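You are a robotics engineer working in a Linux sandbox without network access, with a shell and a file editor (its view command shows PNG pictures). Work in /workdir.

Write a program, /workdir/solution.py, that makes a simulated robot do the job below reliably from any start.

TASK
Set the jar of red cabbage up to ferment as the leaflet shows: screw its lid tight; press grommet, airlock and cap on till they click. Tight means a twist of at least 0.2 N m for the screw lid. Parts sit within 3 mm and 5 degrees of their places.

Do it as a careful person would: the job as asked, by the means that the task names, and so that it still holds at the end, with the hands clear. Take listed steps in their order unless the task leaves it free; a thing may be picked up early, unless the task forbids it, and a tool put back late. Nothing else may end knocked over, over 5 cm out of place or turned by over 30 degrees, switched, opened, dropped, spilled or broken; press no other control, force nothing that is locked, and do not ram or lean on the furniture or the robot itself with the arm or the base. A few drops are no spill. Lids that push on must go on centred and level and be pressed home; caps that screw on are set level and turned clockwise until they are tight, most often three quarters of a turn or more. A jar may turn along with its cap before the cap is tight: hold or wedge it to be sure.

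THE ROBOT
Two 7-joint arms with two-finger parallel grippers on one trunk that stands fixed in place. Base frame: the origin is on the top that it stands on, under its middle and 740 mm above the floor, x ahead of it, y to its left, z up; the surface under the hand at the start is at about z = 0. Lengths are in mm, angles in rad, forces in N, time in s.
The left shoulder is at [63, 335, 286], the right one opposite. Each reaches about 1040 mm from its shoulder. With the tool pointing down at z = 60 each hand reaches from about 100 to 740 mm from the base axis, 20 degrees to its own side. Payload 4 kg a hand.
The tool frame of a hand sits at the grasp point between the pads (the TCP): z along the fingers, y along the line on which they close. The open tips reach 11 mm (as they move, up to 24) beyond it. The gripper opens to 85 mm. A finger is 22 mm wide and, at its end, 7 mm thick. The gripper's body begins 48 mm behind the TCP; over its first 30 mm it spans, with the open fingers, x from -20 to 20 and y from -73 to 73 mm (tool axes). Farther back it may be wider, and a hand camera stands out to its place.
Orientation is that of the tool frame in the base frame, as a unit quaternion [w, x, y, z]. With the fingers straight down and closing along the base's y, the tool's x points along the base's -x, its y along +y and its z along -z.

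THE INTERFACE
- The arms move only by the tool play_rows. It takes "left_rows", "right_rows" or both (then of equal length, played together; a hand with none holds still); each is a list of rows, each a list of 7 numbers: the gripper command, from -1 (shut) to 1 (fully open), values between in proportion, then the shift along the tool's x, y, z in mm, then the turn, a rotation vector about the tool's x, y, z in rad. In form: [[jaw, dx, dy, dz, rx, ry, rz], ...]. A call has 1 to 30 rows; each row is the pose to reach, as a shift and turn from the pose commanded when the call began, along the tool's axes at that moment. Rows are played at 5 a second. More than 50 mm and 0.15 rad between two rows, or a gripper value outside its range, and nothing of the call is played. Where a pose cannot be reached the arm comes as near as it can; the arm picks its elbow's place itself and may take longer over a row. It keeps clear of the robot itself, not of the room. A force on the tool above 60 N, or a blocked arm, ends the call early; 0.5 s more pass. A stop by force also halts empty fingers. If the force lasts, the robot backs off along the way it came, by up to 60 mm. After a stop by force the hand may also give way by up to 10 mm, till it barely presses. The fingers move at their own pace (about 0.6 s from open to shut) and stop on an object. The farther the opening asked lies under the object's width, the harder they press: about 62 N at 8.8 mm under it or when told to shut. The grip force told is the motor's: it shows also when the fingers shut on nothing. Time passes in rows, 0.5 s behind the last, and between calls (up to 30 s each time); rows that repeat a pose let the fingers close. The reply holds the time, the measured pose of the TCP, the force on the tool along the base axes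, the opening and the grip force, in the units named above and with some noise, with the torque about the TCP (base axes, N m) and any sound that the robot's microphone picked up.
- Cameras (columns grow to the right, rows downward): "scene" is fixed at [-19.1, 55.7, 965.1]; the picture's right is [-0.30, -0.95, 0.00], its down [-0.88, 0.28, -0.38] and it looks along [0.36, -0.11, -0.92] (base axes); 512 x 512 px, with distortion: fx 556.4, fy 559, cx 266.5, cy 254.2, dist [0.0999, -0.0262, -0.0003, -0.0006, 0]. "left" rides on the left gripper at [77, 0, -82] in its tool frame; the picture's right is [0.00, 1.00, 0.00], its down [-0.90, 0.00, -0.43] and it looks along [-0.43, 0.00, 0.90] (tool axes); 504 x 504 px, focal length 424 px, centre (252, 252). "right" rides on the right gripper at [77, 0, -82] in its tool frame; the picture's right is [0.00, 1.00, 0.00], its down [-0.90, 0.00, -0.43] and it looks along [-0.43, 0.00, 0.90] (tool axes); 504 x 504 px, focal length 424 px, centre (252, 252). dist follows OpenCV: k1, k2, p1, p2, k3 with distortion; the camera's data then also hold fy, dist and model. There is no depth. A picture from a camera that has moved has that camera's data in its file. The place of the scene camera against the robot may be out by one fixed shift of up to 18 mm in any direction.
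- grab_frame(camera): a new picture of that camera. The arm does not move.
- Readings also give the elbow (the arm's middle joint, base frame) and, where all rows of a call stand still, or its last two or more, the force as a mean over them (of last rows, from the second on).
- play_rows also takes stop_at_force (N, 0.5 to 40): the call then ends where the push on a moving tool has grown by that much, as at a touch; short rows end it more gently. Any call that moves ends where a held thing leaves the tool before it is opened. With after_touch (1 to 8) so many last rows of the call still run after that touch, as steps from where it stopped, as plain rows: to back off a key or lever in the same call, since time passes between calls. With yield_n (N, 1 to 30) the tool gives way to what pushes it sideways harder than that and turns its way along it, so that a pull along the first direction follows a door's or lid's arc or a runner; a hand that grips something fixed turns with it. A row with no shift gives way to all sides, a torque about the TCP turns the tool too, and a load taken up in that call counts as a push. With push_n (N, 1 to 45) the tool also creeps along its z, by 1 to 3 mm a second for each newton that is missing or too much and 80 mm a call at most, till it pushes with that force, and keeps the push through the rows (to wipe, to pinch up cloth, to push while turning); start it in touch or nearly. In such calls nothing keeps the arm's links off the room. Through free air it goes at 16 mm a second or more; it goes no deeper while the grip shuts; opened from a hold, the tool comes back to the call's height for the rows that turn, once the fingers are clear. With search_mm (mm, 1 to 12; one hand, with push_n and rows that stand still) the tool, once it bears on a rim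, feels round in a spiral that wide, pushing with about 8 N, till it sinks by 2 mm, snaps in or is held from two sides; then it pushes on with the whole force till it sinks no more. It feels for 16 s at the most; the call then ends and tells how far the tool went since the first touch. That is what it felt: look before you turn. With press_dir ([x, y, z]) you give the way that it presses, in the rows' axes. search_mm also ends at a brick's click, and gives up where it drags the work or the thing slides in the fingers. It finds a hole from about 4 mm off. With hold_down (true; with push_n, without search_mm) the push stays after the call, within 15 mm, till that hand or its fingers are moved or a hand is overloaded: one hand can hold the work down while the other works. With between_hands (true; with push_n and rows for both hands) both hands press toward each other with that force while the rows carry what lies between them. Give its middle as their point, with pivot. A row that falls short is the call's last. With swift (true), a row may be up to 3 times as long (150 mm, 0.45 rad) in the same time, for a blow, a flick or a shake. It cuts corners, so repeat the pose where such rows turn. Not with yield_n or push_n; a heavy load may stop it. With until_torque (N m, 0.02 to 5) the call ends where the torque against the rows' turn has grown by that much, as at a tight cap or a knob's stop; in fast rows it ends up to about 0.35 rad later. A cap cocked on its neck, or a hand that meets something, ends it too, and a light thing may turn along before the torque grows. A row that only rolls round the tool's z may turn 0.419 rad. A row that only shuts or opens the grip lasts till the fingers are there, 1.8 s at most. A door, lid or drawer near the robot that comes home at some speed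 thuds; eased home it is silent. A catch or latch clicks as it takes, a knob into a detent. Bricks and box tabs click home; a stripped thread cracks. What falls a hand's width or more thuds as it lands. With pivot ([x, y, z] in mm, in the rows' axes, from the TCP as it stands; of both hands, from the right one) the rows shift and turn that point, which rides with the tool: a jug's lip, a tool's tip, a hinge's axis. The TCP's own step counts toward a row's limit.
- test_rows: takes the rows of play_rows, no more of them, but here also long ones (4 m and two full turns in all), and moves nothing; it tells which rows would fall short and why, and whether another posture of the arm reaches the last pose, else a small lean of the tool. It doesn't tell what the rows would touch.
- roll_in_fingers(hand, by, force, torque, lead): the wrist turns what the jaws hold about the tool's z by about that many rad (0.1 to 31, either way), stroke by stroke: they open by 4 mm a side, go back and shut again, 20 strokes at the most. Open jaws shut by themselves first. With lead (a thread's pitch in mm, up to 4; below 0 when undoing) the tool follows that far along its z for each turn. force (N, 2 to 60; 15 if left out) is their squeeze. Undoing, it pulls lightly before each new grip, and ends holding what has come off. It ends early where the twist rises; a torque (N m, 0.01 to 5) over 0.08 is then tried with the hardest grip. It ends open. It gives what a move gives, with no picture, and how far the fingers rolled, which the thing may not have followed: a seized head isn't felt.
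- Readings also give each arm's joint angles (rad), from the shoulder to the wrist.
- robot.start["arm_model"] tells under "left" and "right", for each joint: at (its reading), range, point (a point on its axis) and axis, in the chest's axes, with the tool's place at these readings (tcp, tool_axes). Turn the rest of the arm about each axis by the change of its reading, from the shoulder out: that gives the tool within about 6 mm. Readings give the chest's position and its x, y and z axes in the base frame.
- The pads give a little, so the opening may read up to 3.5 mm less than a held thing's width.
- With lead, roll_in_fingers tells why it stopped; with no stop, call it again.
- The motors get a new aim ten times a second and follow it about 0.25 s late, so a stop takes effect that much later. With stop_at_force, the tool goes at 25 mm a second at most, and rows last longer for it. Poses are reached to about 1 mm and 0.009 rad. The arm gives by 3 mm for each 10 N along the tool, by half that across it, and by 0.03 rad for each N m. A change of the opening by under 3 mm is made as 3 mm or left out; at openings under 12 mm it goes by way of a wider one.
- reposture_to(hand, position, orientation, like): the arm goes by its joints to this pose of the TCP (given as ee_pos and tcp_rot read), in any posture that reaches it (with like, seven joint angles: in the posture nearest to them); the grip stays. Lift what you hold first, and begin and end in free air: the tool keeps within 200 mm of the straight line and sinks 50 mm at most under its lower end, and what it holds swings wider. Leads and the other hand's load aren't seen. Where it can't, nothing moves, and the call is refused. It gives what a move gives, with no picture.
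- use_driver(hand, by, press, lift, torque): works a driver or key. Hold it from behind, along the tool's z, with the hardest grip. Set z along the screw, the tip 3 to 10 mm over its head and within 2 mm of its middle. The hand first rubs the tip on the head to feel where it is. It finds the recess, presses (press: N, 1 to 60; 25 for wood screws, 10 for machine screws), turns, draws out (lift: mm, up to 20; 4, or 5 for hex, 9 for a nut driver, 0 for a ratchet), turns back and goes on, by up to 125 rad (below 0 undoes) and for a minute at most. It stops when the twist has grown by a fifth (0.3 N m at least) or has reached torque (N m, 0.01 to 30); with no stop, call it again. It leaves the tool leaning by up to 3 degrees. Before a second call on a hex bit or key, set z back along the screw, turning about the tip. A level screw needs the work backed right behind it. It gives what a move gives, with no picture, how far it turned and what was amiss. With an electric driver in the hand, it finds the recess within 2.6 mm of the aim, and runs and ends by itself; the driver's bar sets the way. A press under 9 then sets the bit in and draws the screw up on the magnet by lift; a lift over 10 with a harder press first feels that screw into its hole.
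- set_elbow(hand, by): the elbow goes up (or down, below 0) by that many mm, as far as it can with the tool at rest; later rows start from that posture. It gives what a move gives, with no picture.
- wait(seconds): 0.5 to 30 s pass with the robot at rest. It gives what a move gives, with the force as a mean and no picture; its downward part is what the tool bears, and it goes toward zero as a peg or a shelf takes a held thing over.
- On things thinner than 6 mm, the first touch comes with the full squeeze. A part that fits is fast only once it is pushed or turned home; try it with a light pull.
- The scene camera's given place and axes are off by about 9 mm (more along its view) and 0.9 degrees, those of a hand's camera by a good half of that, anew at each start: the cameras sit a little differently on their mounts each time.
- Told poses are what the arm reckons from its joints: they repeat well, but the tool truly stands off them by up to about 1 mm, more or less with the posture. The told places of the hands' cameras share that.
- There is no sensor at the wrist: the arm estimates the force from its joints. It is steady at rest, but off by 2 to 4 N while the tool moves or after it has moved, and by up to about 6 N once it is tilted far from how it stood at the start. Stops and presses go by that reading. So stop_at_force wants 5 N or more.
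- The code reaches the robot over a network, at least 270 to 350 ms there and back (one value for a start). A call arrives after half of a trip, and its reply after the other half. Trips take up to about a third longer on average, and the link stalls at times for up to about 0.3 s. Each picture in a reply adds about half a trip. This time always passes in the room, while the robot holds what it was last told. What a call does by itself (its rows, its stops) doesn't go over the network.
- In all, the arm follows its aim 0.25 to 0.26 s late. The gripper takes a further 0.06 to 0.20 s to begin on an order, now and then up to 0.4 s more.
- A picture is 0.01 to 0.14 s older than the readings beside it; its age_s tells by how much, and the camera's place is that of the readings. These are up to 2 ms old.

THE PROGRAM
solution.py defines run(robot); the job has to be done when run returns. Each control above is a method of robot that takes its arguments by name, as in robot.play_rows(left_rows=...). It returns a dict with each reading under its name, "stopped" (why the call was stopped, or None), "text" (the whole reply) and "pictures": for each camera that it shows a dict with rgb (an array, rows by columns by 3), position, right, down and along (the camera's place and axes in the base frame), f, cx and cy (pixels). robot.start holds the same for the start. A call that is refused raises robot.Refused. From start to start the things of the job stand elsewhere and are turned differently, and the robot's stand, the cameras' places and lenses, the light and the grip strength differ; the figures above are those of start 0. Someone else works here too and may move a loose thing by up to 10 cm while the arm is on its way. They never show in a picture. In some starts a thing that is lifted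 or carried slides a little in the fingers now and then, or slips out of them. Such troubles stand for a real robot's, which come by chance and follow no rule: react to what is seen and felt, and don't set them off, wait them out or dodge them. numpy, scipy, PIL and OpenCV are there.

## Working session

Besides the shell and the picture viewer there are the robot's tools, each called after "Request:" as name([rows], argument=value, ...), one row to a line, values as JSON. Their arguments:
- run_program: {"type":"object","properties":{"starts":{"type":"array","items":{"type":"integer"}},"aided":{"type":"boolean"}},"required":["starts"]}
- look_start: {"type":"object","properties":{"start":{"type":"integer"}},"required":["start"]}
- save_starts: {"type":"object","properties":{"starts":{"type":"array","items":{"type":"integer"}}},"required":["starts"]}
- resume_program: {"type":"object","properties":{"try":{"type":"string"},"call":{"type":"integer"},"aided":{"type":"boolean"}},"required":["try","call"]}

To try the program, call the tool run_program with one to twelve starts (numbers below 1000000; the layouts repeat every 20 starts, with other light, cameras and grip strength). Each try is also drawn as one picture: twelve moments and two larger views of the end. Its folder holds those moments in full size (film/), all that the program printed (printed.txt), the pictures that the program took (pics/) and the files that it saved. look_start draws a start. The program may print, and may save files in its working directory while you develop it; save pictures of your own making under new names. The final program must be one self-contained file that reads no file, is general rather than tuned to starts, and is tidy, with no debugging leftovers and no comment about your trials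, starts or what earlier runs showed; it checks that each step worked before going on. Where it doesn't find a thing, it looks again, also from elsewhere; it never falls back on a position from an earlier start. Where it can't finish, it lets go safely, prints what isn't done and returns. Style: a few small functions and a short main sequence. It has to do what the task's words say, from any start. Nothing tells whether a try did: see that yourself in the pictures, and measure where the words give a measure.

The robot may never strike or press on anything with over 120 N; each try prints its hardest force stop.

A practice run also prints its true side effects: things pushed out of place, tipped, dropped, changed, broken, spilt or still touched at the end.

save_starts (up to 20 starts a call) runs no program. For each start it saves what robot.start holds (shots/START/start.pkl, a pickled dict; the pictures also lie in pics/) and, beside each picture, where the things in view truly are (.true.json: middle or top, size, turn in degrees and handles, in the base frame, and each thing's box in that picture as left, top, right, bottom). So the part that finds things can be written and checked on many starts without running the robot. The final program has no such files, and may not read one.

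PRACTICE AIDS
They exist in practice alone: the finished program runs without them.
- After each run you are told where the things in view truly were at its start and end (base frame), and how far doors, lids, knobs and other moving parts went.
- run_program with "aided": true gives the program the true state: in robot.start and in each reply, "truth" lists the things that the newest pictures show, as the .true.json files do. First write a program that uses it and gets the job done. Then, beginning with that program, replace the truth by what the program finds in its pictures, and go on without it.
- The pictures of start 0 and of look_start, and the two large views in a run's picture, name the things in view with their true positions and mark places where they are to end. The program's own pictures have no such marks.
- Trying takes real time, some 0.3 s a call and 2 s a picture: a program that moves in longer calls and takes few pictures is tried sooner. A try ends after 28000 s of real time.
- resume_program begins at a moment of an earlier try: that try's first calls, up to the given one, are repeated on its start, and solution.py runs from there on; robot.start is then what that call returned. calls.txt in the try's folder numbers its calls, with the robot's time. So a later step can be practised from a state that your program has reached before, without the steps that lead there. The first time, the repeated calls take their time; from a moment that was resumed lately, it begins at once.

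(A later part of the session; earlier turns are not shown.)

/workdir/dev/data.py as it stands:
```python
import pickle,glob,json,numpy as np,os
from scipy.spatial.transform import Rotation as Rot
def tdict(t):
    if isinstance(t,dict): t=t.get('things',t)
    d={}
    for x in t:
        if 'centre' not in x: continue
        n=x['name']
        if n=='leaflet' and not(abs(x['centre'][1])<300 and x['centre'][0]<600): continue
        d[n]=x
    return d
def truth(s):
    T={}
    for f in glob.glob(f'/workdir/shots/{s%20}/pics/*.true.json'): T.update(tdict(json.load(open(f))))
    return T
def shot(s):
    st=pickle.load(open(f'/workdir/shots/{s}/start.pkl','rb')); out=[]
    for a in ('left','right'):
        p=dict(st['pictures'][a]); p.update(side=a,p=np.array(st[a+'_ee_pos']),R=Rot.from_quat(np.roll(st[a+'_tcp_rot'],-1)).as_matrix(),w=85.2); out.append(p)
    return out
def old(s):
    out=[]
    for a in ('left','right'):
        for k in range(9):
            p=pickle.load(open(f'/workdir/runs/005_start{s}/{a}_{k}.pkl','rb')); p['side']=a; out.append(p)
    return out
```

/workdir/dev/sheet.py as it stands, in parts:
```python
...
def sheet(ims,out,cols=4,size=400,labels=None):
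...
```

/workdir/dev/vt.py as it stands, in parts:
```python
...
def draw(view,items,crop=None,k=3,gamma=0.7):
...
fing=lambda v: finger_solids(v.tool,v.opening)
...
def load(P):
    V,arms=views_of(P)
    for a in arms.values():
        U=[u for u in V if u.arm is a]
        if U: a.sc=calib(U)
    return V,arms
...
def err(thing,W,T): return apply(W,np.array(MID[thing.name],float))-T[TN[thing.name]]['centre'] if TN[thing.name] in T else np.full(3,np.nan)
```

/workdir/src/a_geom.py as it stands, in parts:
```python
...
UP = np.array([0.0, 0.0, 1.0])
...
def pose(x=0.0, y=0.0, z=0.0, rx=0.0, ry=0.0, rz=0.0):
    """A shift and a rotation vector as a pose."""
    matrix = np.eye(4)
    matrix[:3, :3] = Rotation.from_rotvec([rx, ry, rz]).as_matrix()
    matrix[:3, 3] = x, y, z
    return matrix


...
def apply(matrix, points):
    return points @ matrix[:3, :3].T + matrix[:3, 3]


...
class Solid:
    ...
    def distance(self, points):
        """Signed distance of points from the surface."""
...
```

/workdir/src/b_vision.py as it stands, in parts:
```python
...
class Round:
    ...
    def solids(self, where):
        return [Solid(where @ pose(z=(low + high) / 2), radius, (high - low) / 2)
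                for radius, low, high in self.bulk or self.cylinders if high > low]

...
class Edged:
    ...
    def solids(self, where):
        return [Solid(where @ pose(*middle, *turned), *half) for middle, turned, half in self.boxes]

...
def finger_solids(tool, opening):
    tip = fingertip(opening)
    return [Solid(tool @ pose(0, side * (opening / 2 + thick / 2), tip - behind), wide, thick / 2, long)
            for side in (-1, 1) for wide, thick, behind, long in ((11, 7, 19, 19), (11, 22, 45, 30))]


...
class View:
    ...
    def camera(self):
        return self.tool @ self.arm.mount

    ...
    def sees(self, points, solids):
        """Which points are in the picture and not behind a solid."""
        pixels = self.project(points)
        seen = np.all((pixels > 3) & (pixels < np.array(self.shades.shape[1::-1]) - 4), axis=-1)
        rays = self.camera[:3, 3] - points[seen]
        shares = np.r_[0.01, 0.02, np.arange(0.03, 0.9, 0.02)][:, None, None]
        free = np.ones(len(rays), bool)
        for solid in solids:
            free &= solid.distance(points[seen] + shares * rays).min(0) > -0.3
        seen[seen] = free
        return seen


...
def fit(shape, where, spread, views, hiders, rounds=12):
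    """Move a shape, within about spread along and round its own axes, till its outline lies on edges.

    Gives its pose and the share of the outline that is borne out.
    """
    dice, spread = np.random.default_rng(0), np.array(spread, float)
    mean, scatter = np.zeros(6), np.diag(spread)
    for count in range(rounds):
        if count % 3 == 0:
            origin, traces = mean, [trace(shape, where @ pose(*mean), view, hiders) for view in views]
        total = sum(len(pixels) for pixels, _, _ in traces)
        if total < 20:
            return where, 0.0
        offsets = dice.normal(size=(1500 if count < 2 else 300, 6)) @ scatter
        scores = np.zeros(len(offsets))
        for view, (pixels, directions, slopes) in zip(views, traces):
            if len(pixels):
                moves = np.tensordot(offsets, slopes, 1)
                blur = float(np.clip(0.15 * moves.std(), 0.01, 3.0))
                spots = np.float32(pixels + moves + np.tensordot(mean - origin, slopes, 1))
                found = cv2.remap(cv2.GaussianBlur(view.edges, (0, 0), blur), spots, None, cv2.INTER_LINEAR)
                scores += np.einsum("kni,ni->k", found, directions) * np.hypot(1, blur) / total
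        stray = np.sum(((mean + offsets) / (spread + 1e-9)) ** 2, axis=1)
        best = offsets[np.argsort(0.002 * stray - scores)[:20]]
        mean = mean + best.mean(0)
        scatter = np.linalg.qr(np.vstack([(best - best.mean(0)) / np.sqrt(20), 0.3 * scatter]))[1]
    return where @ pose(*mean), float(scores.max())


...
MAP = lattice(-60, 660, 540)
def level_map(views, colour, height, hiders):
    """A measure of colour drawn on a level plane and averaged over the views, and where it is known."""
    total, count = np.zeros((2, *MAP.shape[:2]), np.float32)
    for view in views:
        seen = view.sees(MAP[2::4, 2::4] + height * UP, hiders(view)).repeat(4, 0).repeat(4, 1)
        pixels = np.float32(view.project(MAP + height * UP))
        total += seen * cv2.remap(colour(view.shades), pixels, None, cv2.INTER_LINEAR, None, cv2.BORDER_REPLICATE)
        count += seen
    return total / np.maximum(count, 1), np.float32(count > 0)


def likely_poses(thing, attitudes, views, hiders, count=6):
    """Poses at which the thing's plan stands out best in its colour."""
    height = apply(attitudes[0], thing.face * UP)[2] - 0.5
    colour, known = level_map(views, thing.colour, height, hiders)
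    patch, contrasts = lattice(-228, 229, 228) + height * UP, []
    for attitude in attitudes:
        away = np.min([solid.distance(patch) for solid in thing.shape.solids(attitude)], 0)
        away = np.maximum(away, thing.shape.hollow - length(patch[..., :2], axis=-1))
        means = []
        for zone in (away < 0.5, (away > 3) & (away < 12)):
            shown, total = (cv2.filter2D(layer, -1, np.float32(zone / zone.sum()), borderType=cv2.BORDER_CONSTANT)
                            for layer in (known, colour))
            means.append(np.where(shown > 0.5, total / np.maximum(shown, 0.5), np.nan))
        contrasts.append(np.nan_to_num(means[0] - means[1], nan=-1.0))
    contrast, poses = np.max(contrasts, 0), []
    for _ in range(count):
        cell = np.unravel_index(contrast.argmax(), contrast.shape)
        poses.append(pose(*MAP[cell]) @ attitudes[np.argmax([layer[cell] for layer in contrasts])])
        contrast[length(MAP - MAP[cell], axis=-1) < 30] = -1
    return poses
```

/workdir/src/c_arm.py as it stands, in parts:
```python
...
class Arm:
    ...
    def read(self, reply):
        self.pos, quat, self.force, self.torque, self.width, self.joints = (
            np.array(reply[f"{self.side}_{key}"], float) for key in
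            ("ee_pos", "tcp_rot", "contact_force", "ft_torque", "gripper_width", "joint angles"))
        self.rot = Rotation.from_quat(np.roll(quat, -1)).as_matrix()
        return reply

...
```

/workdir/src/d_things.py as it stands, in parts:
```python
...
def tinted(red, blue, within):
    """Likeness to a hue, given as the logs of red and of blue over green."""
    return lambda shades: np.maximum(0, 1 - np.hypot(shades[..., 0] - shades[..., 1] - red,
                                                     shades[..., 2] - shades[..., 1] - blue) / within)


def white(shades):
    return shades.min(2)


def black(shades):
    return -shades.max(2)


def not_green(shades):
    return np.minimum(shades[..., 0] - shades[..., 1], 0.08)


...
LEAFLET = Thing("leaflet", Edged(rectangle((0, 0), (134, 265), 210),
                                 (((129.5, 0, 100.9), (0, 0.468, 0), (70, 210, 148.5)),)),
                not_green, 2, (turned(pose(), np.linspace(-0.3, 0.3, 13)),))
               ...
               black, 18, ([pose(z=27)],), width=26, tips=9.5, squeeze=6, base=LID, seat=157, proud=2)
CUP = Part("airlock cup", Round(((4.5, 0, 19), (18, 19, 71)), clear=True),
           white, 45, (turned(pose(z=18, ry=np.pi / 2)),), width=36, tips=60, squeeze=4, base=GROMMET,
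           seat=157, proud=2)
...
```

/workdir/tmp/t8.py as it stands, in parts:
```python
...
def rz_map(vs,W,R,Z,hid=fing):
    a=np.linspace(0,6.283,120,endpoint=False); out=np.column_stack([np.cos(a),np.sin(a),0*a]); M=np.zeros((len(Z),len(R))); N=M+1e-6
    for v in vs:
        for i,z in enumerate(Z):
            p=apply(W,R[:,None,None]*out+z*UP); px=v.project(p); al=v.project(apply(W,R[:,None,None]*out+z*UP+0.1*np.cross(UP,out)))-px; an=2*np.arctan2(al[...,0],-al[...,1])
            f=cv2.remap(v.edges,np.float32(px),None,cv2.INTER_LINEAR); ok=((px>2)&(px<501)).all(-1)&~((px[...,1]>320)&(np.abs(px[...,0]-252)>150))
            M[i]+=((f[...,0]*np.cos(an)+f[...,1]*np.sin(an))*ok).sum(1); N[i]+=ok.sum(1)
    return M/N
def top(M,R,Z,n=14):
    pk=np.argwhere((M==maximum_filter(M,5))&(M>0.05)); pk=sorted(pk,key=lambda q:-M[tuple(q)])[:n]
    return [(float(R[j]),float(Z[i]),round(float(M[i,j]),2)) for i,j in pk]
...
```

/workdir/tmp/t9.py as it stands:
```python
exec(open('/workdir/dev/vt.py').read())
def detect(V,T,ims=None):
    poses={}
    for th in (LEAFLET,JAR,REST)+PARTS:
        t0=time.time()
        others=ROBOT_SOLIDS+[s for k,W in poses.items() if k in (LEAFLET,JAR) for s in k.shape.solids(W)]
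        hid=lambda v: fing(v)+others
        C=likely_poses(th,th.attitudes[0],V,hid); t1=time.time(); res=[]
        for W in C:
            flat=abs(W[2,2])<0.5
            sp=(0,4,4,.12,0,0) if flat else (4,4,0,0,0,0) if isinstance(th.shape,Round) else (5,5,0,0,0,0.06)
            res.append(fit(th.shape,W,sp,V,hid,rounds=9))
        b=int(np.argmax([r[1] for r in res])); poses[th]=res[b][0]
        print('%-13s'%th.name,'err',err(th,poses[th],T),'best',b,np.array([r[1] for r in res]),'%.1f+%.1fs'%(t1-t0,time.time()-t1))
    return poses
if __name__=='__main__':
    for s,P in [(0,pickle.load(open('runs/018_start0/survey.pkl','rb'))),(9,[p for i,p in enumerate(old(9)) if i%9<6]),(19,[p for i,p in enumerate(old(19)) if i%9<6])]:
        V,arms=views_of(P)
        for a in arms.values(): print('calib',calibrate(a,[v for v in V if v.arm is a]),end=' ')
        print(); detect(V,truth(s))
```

View /workdir/tmp/m.png

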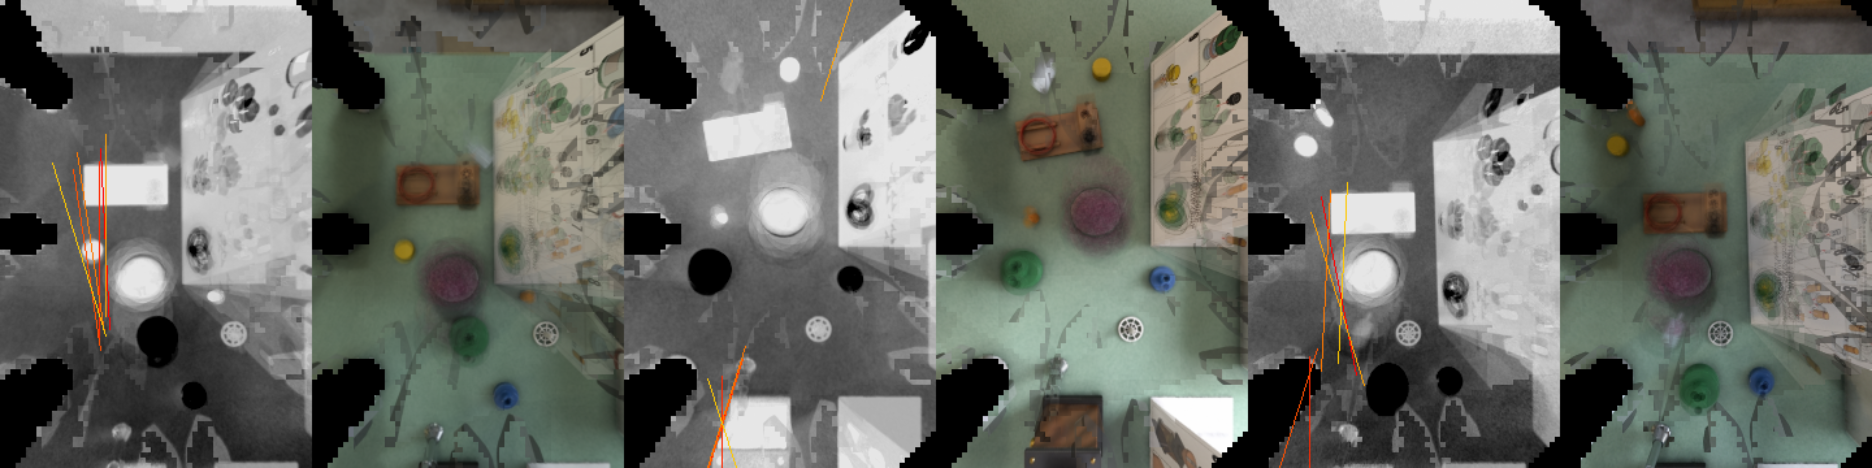

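```bash
cd /workdir && python3 - <<'E'
s=open('src/a_geom.py').read()
s+='''    def blocks(self, points, eye):
        """Whether it lies between each point and the eye."""
        start = apply(self.into, points)
        ray = apply(self.into, eye) - start + 1e-9
        middles, spans = -start / ray, (self.half[[0, -2, -1]] - 0.3) / np.abs(ray)
        if len(self.half) == 2:
            rate = np.sum(ray[..., :2] ** 2, -1, keepdims=True)
            middles[..., :2] = -np.sum((start * ray)[..., :2], -1, keepdims=True) / rate
            room = (self.half[0] - 0.3) ** 2 - np.sum((start + middles * ray)[..., :2] ** 2, -1, keepdims=True)
            spans[..., :2] = np.sqrt(np.maximum(room, 0) / rate)
        return np.maximum((middles - spans).max(-1), 0) < np.minimum((middles + spans).min(-1), 1)

'''
open('src/a_geom.py','w').write(s)
s=open('src/b_vision.py').read()
old=s[s.index("        rays = self.camera[:3, 3] - points[seen]"):s.index("        return seen\n")]
s=s.replace(old,'''        for solid in solids:
            seen[seen] = ~solid.blocks(points[seen], self.camera[:3, 3])
''')
s=s.replace("view.sees(MAP[2::4, 2::4] + height * UP, hiders(view)).repeat(4, 0).repeat(4, 1)","view.sees(MAP[::2, ::2] + height * UP, hiders(view)).repeat(2, 0).repeat(2, 1)")
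s=s.replace("away = np.min([solid.distance(patch) for solid in thing.shape.solids(attitude)], 0)","away = thing.shape.solids(attitude)[0].distance(patch)")
s=s.replace("((11, 7, 19, 19), (11, 22, 45, 30))","((11.5, 8, 18.5, 19), (8, 15, 30, 18), (12, 26, 55, 20))")
open('src/b_vision.py','w').write(s)
s=open('src/d_things.py').read()
s=s.replace("(((129.5, 0, 100.9), (0, 0.468, 0), (70, 210, 148.5)),))","tuple(((67 + 0.892 * half, 0, 132.5 - 0.451 * half), (0, 0.468, 0), (half, 210, 148.5))\n                                       for half in (10, 70)))")
s=s.replace("((4.5, 0, 19), (18, 19, 71))","((18, 19, 71), (4.5, 0, 19))")
open('src/d_things.py','w').write(s)
s=open('tmp/t9.py').read()
s=s.replace("(0,4,4,.12,0,0) if flat else (4,4,0,0,0,0)","(0,5,5,.12,0,0) if flat else (6,6,0,0,0,0)")
open('tmp/t9.py','w').write(s)
E
python3 tmp/t9.py
```

```text
calib 1.1415168055334026 calib 1.0311458922294445 
leaflet       err [-0.2  -0.62  0.  ] best 1 [0.39 0.55 0.45 0.37 0.47 0.27] 0.7+0.9s
jar           err [-1.37 -0.35  0.  ] best 0 [0.3  0.2  0.16 0.15 0.21 0.18] 0.4+4.1s
drying rest   err [-1.28 -1.88  0.  ] best 0 [0.48 0.27 0.23 0.17 0.19 0.19] 0.8+1.3s
press grid    err [-0.19 -0.06 -0.5 ] best 0 [0.44 0.1  0.04 0.1  0.09 0.04] 0.4+0.9s
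weight        err [-0.2   0.94 -0.5 ] best 0 [0.49 0.3  0.25 0.26 0.1  0.22] 0.3+0.8s
sealing ring  err [0.35 0.45 0.2 ] best 0 [0.41 0.05 0.05 0.04 0.05 0.  ] 0.3+1.3s
screw lid     err [-0.52 -0.75  0.  ] best 3 [0.52 0.29 0.13 0.52 0.44 0.21] 0.3+1.4s
grommet       err [-0.64 -0.23  0.  ] best 0 [0.52 0.16 0.22 0.17 0.15 0.23] 0.4+0.5s
airlock cup   err [ 277.44 -720.57    0.  ] best 1 [0.2  0.27 0.11 0.18 0.17 0.21] 0.9+0.4s
float         err [-0.84 -0.46  0.  ] best 0 [0.48 0.15 0.19 0.38 0.13 0.14] 0.3+0.6s
airlock cap   err [-0.56 -2.58 -0.5 ] best 0 [0.52 0.19 0.15 0.05 0.08 0.14] 0.3+0.7s
calib 1.2251901404815653 calib 1.083829318560609 
leaflet       err [ 2.34 -0.05  0.  ] best 0 [0.91 0.69 0.59 0.76 0.23 0.66] 0.6+0.6s
jar           err [ 0.47 -0.35  0.  ] best 0 [0.34 0.21 0.25 0.12 0.13 0.15] 0.3+4.1s
drying rest   err [ 1.75 -1.07  0.  ] best 1 [0.24 0.54 0.4  0.23 0.24 0.23] 0.8+0.7s
press grid    err [ 0.46  0.62 -0.5 ] best 0 [0.31 0.11 0.17 0.15 0.07 0.07] 0.4+0.8s
weight        err [-0.48  1.35 -0.5 ] best 0 [0.49 0.28 0.17 0.19 0.17 0.06] 0.3+1.1s
sealing ring  err [0.6  0.55 0.2 ] best 0 [0.44 0.04 0.06 0.06 0.11 0.06] 0.3+1.4s
screw lid     err [1.09 1.18 0.  ] best 3 [0.54 0.54 0.16 0.54 0.17 0.06] 0.4+1.8s
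grommet       err [ 0.48 -0.53  0.  ] best 0 [0.57 0.15 0.37 0.16 0.2  0.26] 0.4+0.5s
airlock cup   err [ 258.41 -210.85    0.  ] best 2 [0.22 0.28 0.4  0.4  0.11 0.1 ] 0.8+0.7s
float         err [295.   19.7   0. ] best 5 [0.47 0.22 0.18 0.21 0.11 0.82] 0.3+0.5s
airlock cap   err [ 1.11 -2.25 -0.5 ] best 0 [0.69 0.15 0.28 0.69 0.14 0.09] 0.3+0.5s
calib 1.1654587310572797 calib 1.1888090973486087 
leaflet       err [ 1.26 -1.45  0.  ] best 0 [0.56 0.39 0.38 0.16 0.37 0.17] 0.5+0.6s
jar           err [-0.43 -2.36  0.  ] best 0 [0.27 0.17 0.16 0.15 0.15 0.2 ] 0.2+3.7s
drying rest   err [-0.18 -0.97 -0.  ] best 0 [0.53 0.3  0.23 0.19 0.41 0.18] 1.0+1.8s
press grid    err [ 0.39 -1.66 -0.5 ] best 0 [0.34 0.09 0.06 0.04 0.05 0.04] 0.5+1.4s
weight        err [ 2.97 -0.85 -0.5 ] best 0 [0.46 0.14 0.16 0.34 0.2  0.03] 0.4+0.9s
sealing ring  err [-0.07 -0.9   0.2 ] best 0 [0.49 0.04 0.01 0.06 0.01 0.06] 0.3+1.3s
screw lid     err [ 3.06 -1.86  0.  ] best 0 [0.49 0.19 0.18 0.48 0.18 0.18] 0.3+1.1s
grommet       err [-0.33 -0.57  0.  ] best 0 [0.68 0.25 0.23 0.18 0.24 0.12] 0.4+0.5s
airlock cup   err [ 332.14 -328.52    0.  ] best 2 [0.28 0.31 0.49 0.14 0.22 0.22] 0.9+0.5s
float         err [nan nan nan] best 0 [0.59 0.15 0.09 0.11 0.1  0.13] 0.3+0.3s
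airlock cap   err [ 0.76 -0.93 -0.5 ] best 0 [0.58 0.17 0.58 0.26 0.19 0.19] 0.3+0.6s
```

```bash
cd /workdir && cat > tmp/t10.py <<'E'
exec(open('/workdir/dev/vt.py').read())
ims=[]; cl=[]
for s,P in [(0,pickle.load(open('runs/018_start0/survey.pkl','rb'))),(9,[p for i,p in enumerate(old(9)) if i%9<6]),(19,[p for i,p in enumerate(old(19)) if i%9<6])]:
    V,arms=load(P); T=truth(s); c=T['leaflet']['centre']
    oth=ROBOT_SOLIDS+LEAFLET.shape.solids(pose(c[0]-96.5,c[1],0,rz=np.radians(T['leaflet']['yaw']+90)))+JAR.shape.solids(pose(*T['jar of red cabbage']['centre'][:2])); hid=lambda v: fing(v)+oth
    m,k=level_map(V,white,17.5,hid); im=np.dstack([np.clip((m-4)*150,0,255)*k]*3).astype(np.uint8); im=cv2.resize(im,None,fx=2,fy=2)
    for i,W in enumerate(likely_poses(CUP,CUP.attitudes[0],V,hid)):
        e=(apply(W,np.array([[0,0,0],[0,0,71.]]))[:,:2]-MAP[0,0,:2])/1.5; cv2.arrowedLine(im,*[tuple(q.astype(int)) for q in e],(255,50*i,0),1)
    ims.append(im)
cv2.imwrite('tmp/m.png',np.hstack(ims)[::-1,:,::-1])
E
python3 tmp/t10.py
```

```text
(no output)
```

View /workdir/tmp/m.png

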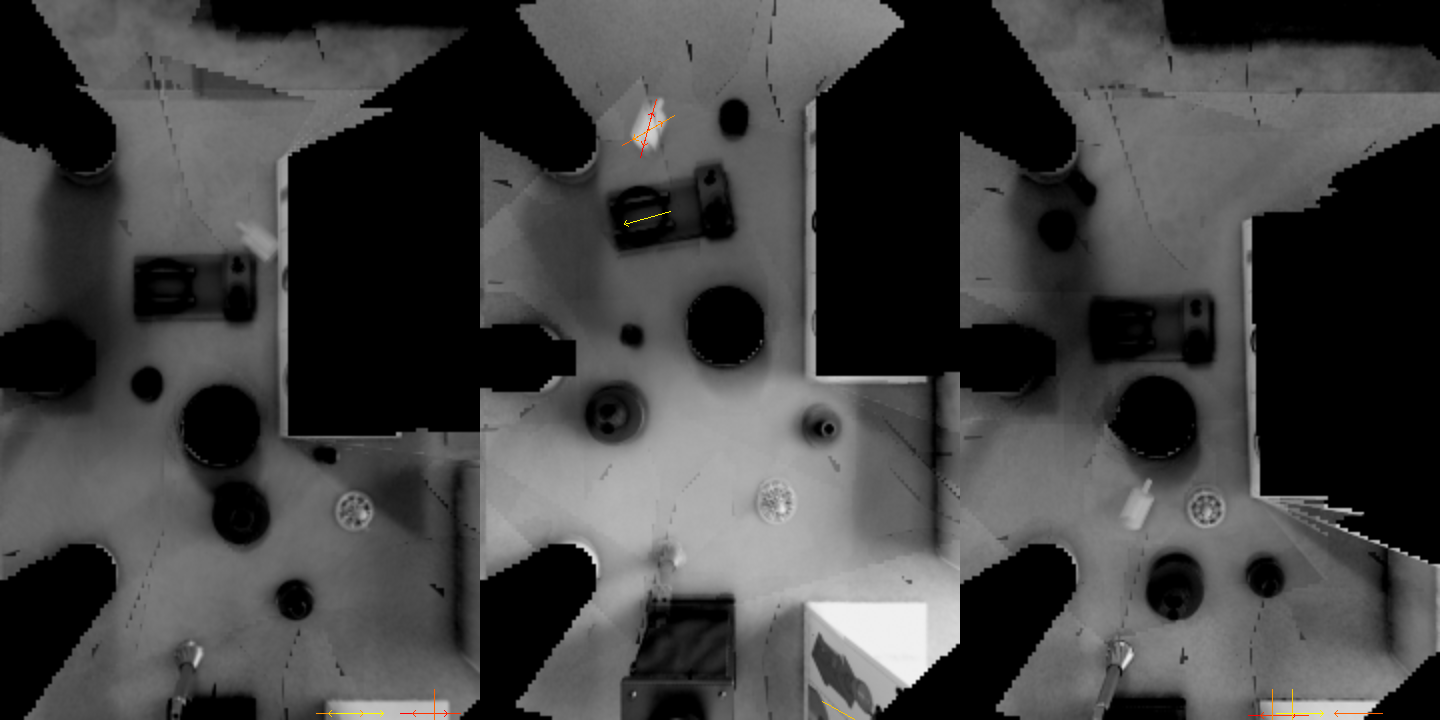

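```bash
cd /workdir && python3 - <<'E'
s=open('src/d_things.py').read()
s=s.replace('''def white(shades):
    return shades.min(2)
''','''def white(shades):
    """How much paler than its surroundings."""
    level = np.uint8(45 * shades.min(2))
    return np.clip((np.float32(level) - cv2.medianBlur(level, 121)) / 12, 0, 1)
''').replace('''def black(shades):
    return -shades.max(2)
''','''def black(shades):
    return tinted(0.03, -0.03, 0.35)(shades) * np.clip((4.9 - shades.max(2)) / 0.8, 0, 1)
''').replace("return np.minimum(shades[..., 0] - shades[..., 1], 0.08)","return 4 * np.clip(shades[..., 0] - shades[..., 1], -0.25, 0.08)")
open('src/d_things.py','w').write(s)
s=open('src/b_vision.py').read()
s=s.replace('''"""Poses at which the thing's plan stands out best in its colour."""''','''"""Poses at which the thing's plan stands out best in its colour, each with the contrast."""''')
s=s.replace("poses.append(pose(*MAP[cell]) @ attitudes[np.argmax([layer[cell] for layer in contrasts])])","poses.append((pose(*MAP[cell]) @ attitudes[np.argmax([layer[cell] for layer in contrasts])], contrast[cell]))")
s=s.replace("* np.hypot(1, blur) / total","* np.hypot(1, blur) / (total + 15)")
open('src/b_vision.py','w').write(s)
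s=open('tmp/t9.py').read()
s=s.replace("for W in C:","for W,con in C:").replace("np.argmax([r[1] for r in res])","np.argmax([r[1]*c[1] for r,c in zip(res,C)])").replace("np.array([r[1] for r in res]),","np.array([r[1] for r in res]),np.array([c[1] for c in C]),").replace(",'%.1f+%.1fs'%(t1-t0,time.time()-t1)","")
open('tmp/t9.py','w').write(s)
E
python3 tmp/t9.py | grep -v "^weight\|^seal\|^screw\|^airlock cap"
cat > tmp/t11.py <<'E'
exec(open('/workdir/tmp/t8.py').read().split("if __name__=='__main__':\n    J")[0])
c=T['airlock cup']['centre']; vs=[D['cup_top'],D['cup_side']]; best=[]
for yaw in np.radians([-10,170]):
    W=pose(c[0],c[1],18,rz=yaw)@pose(ry=np.pi/2)@pose(z=-35.5); best.append(fit(CUP.shape,W,(1,3,3,.1,.02,0),vs,fing))
W,sc=max(best,key=lambda r:r[1]); print([b[1] for b in best],err(CUP,W,T),W[:3,2])
R=np.arange(2,21,0.25); Z=np.arange(75,-3,-0.5); print(top(rz_map(vs[1:],W,R,Z),R,Z)); print(top(rz_map(vs[:1],W,R,Z),R,Z))
sheet([draw(v,[(CUP.shape,W,fing)],1.2,6) for v in vs],'tmp/m.png',2,700)
E
python3 tmp/t11.py
```

```text
calib 1.0338403623657288 calib 0.9510147790762942 
leaflet       err [-0.34 -0.47  0.  ] best 1 [0.27 0.53 0.33 0.43 0.2  0.35] [0.27 0.25 0.25 0.24 0.24 0.23]
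jar           err [-1.35 -0.36  0.  ] best 0 [0.3  0.2  0.16 0.15 0.21 0.17] [0.51 0.24 0.21 0.18 0.18 0.17]
drying rest   err [-1.34 -1.89  0.  ] best 0 [0.48 0.27 0.23 0.17 0.19 0.18] [0.64 0.63 0.46 0.43 0.42 0.42]
press grid    err [-0.12  0.16 -0.5 ] best 0 [0.45 0.07 0.03 0.09 0.09 0.09] [0.57 0.22 0.21 0.2  0.19 0.18]
grommet       err [-0.79 -0.39  0.  ] best 0 [ 0.5   0.14  0.14  0.08  0.06 -0.06] [0.72 0.41 0.38 0.38 0.3  0.28]
airlock cup   err [ 277.9  -720.52    0.  ] best 1 [0.18 0.24 0.1  0.2  0.16 0.11] [0.67 0.67 0.66 0.65 0.65 0.59]
float         err [-0.86 -0.42  0.  ] best 0 [0.48 0.14 0.16 0.33 0.12 0.12] [0.42 0.01 0.01 0.01 0.   0.  ]
calib 1.1221577662421098 calib 0.9865250674330759 
leaflet       err [2.25 0.18 0.  ] best 1 [0.41 0.85 0.65 0.16 0.15 0.39] [0.27 0.27 0.25 0.25 0.25 0.24]
jar           err [ 0.48 -0.3   0.  ] best 0 [0.34 0.2  0.25 0.16 0.13 0.15] [0.53 0.22 0.19 0.18 0.16 0.14]
drying rest   err [ 1.58 -1.1   0.  ] best 1 [0.24 0.53 0.37 0.21 0.22 0.22] [0.54 0.54 0.5  0.48 0.48 0.46]
press grid    err [ 0.52  0.9  -0.5 ] best 0 [0.3  0.1  0.14 0.11 0.1  0.1 ] [0.51 0.3  0.27 0.26 0.21 0.2 ]
grommet       err [ 0.35 -0.29  0.  ] best 0 [0.58 0.14 0.22 0.04 0.14 0.06] [0.69 0.38 0.29 0.29 0.28 0.27]
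airlock cup   err [ 1.42 -1.51  0.  ] best 1 [0.21 0.27 0.1  0.1  0.11 0.11] [0.67 0.66 0.56 0.56 0.55 0.55]
float         err [1.24 0.72 0.  ] best 0 [0.46 0.2  0.15 0.19 0.11 0.65] [0.51 0.06 0.02 0.01 0.01 0.  ]
calib 1.0722635061745123 calib 1.0959170176721311 
leaflet       err [ 1.19 -1.44  0.  ] best 0 [0.53 0.14 0.38 0.35 0.37 0.43] [0.25 0.23 0.23 0.23 0.23 0.21]
jar           err [-0.46 -2.35  0.  ] best 0 [0.27 0.17 0.16 0.18 0.15 0.2 ] [0.52 0.21 0.2  0.19 0.18 0.16]
drying rest   err [-0.28 -0.95  0.  ] best 0 [0.52 0.3  0.22 0.18 0.48 0.18] [0.64 0.62 0.46 0.46 0.44 0.43]
press grid    err [ 0.4  -1.65 -0.5 ] best 0 [0.33 0.04 0.09 0.04 0.09 0.06] [0.5  0.26 0.22 0.2  0.19 0.18]
grommet       err [-0.42 -0.55  0.  ] best 0 [0.65 0.21 0.15 0.09 0.19 0.07] [0.7  0.42 0.35 0.35 0.32 0.32]
airlock cup   err [ 0.67 -2.84  0.  ] best 1 [0.23 0.29 0.26 0.28 0.14 0.25] [0.68 0.68 0.68 0.68 0.64 0.62]
float         err [nan nan nan] best 0 [0.56 0.13 0.07 0.09 0.08 0.11] [0.36 0.11 0.05 0.02 0.02 0.02]
1.0273736467520336 [-4.52  0.59 -1.36  0.23 -0.01 -0.31]
1.009534144619247 [-0.42  5.65  0.07  0.07  0.12 -0.02]
[0.4402609133439475, 0.21450096329969495] [-0.   -0.36  0.1 ] [ 0.98 -0.18  0.01]
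[(18.0, 71.0, 0.98), (14.75, 71.0, 0.74), (5.0, 62.0, 0.7), (18.25, 25.5, 0.65), (16.5, 73.5, 0.51), (16.75, 68.0, 0.44), (3.0, 64.0, 0.43), (18.0, 66.0, 0.33), (5.0, 47.0, 0.31), (4.0, 45.0, 0.31), (16.0, 30.0, 0.3), (4.5, 27.0, 0.29), (13.25, 7.0, 0.28), (14.25, 67.5, 0.27)]
[(17.25, 71.0, 0.79), (2.0, 68.5, 0.53), (2.0, 74.5, 0.52), (16.25, 21.0, 0.47), (3.0, -0.5, 0.46), (5.25, 73.5, 0.46), (7.75, 73.0, 0.42), (13.5, 72.0, 0.41), (14.5, 20.5, 0.4), (10.75, 72.5, 0.4), (12.75, 70.0, 0.4), (14.25, 70.5, 0.39), (3.75, 68.0, 0.38), (11.5, 20.0, 0.37)]
```

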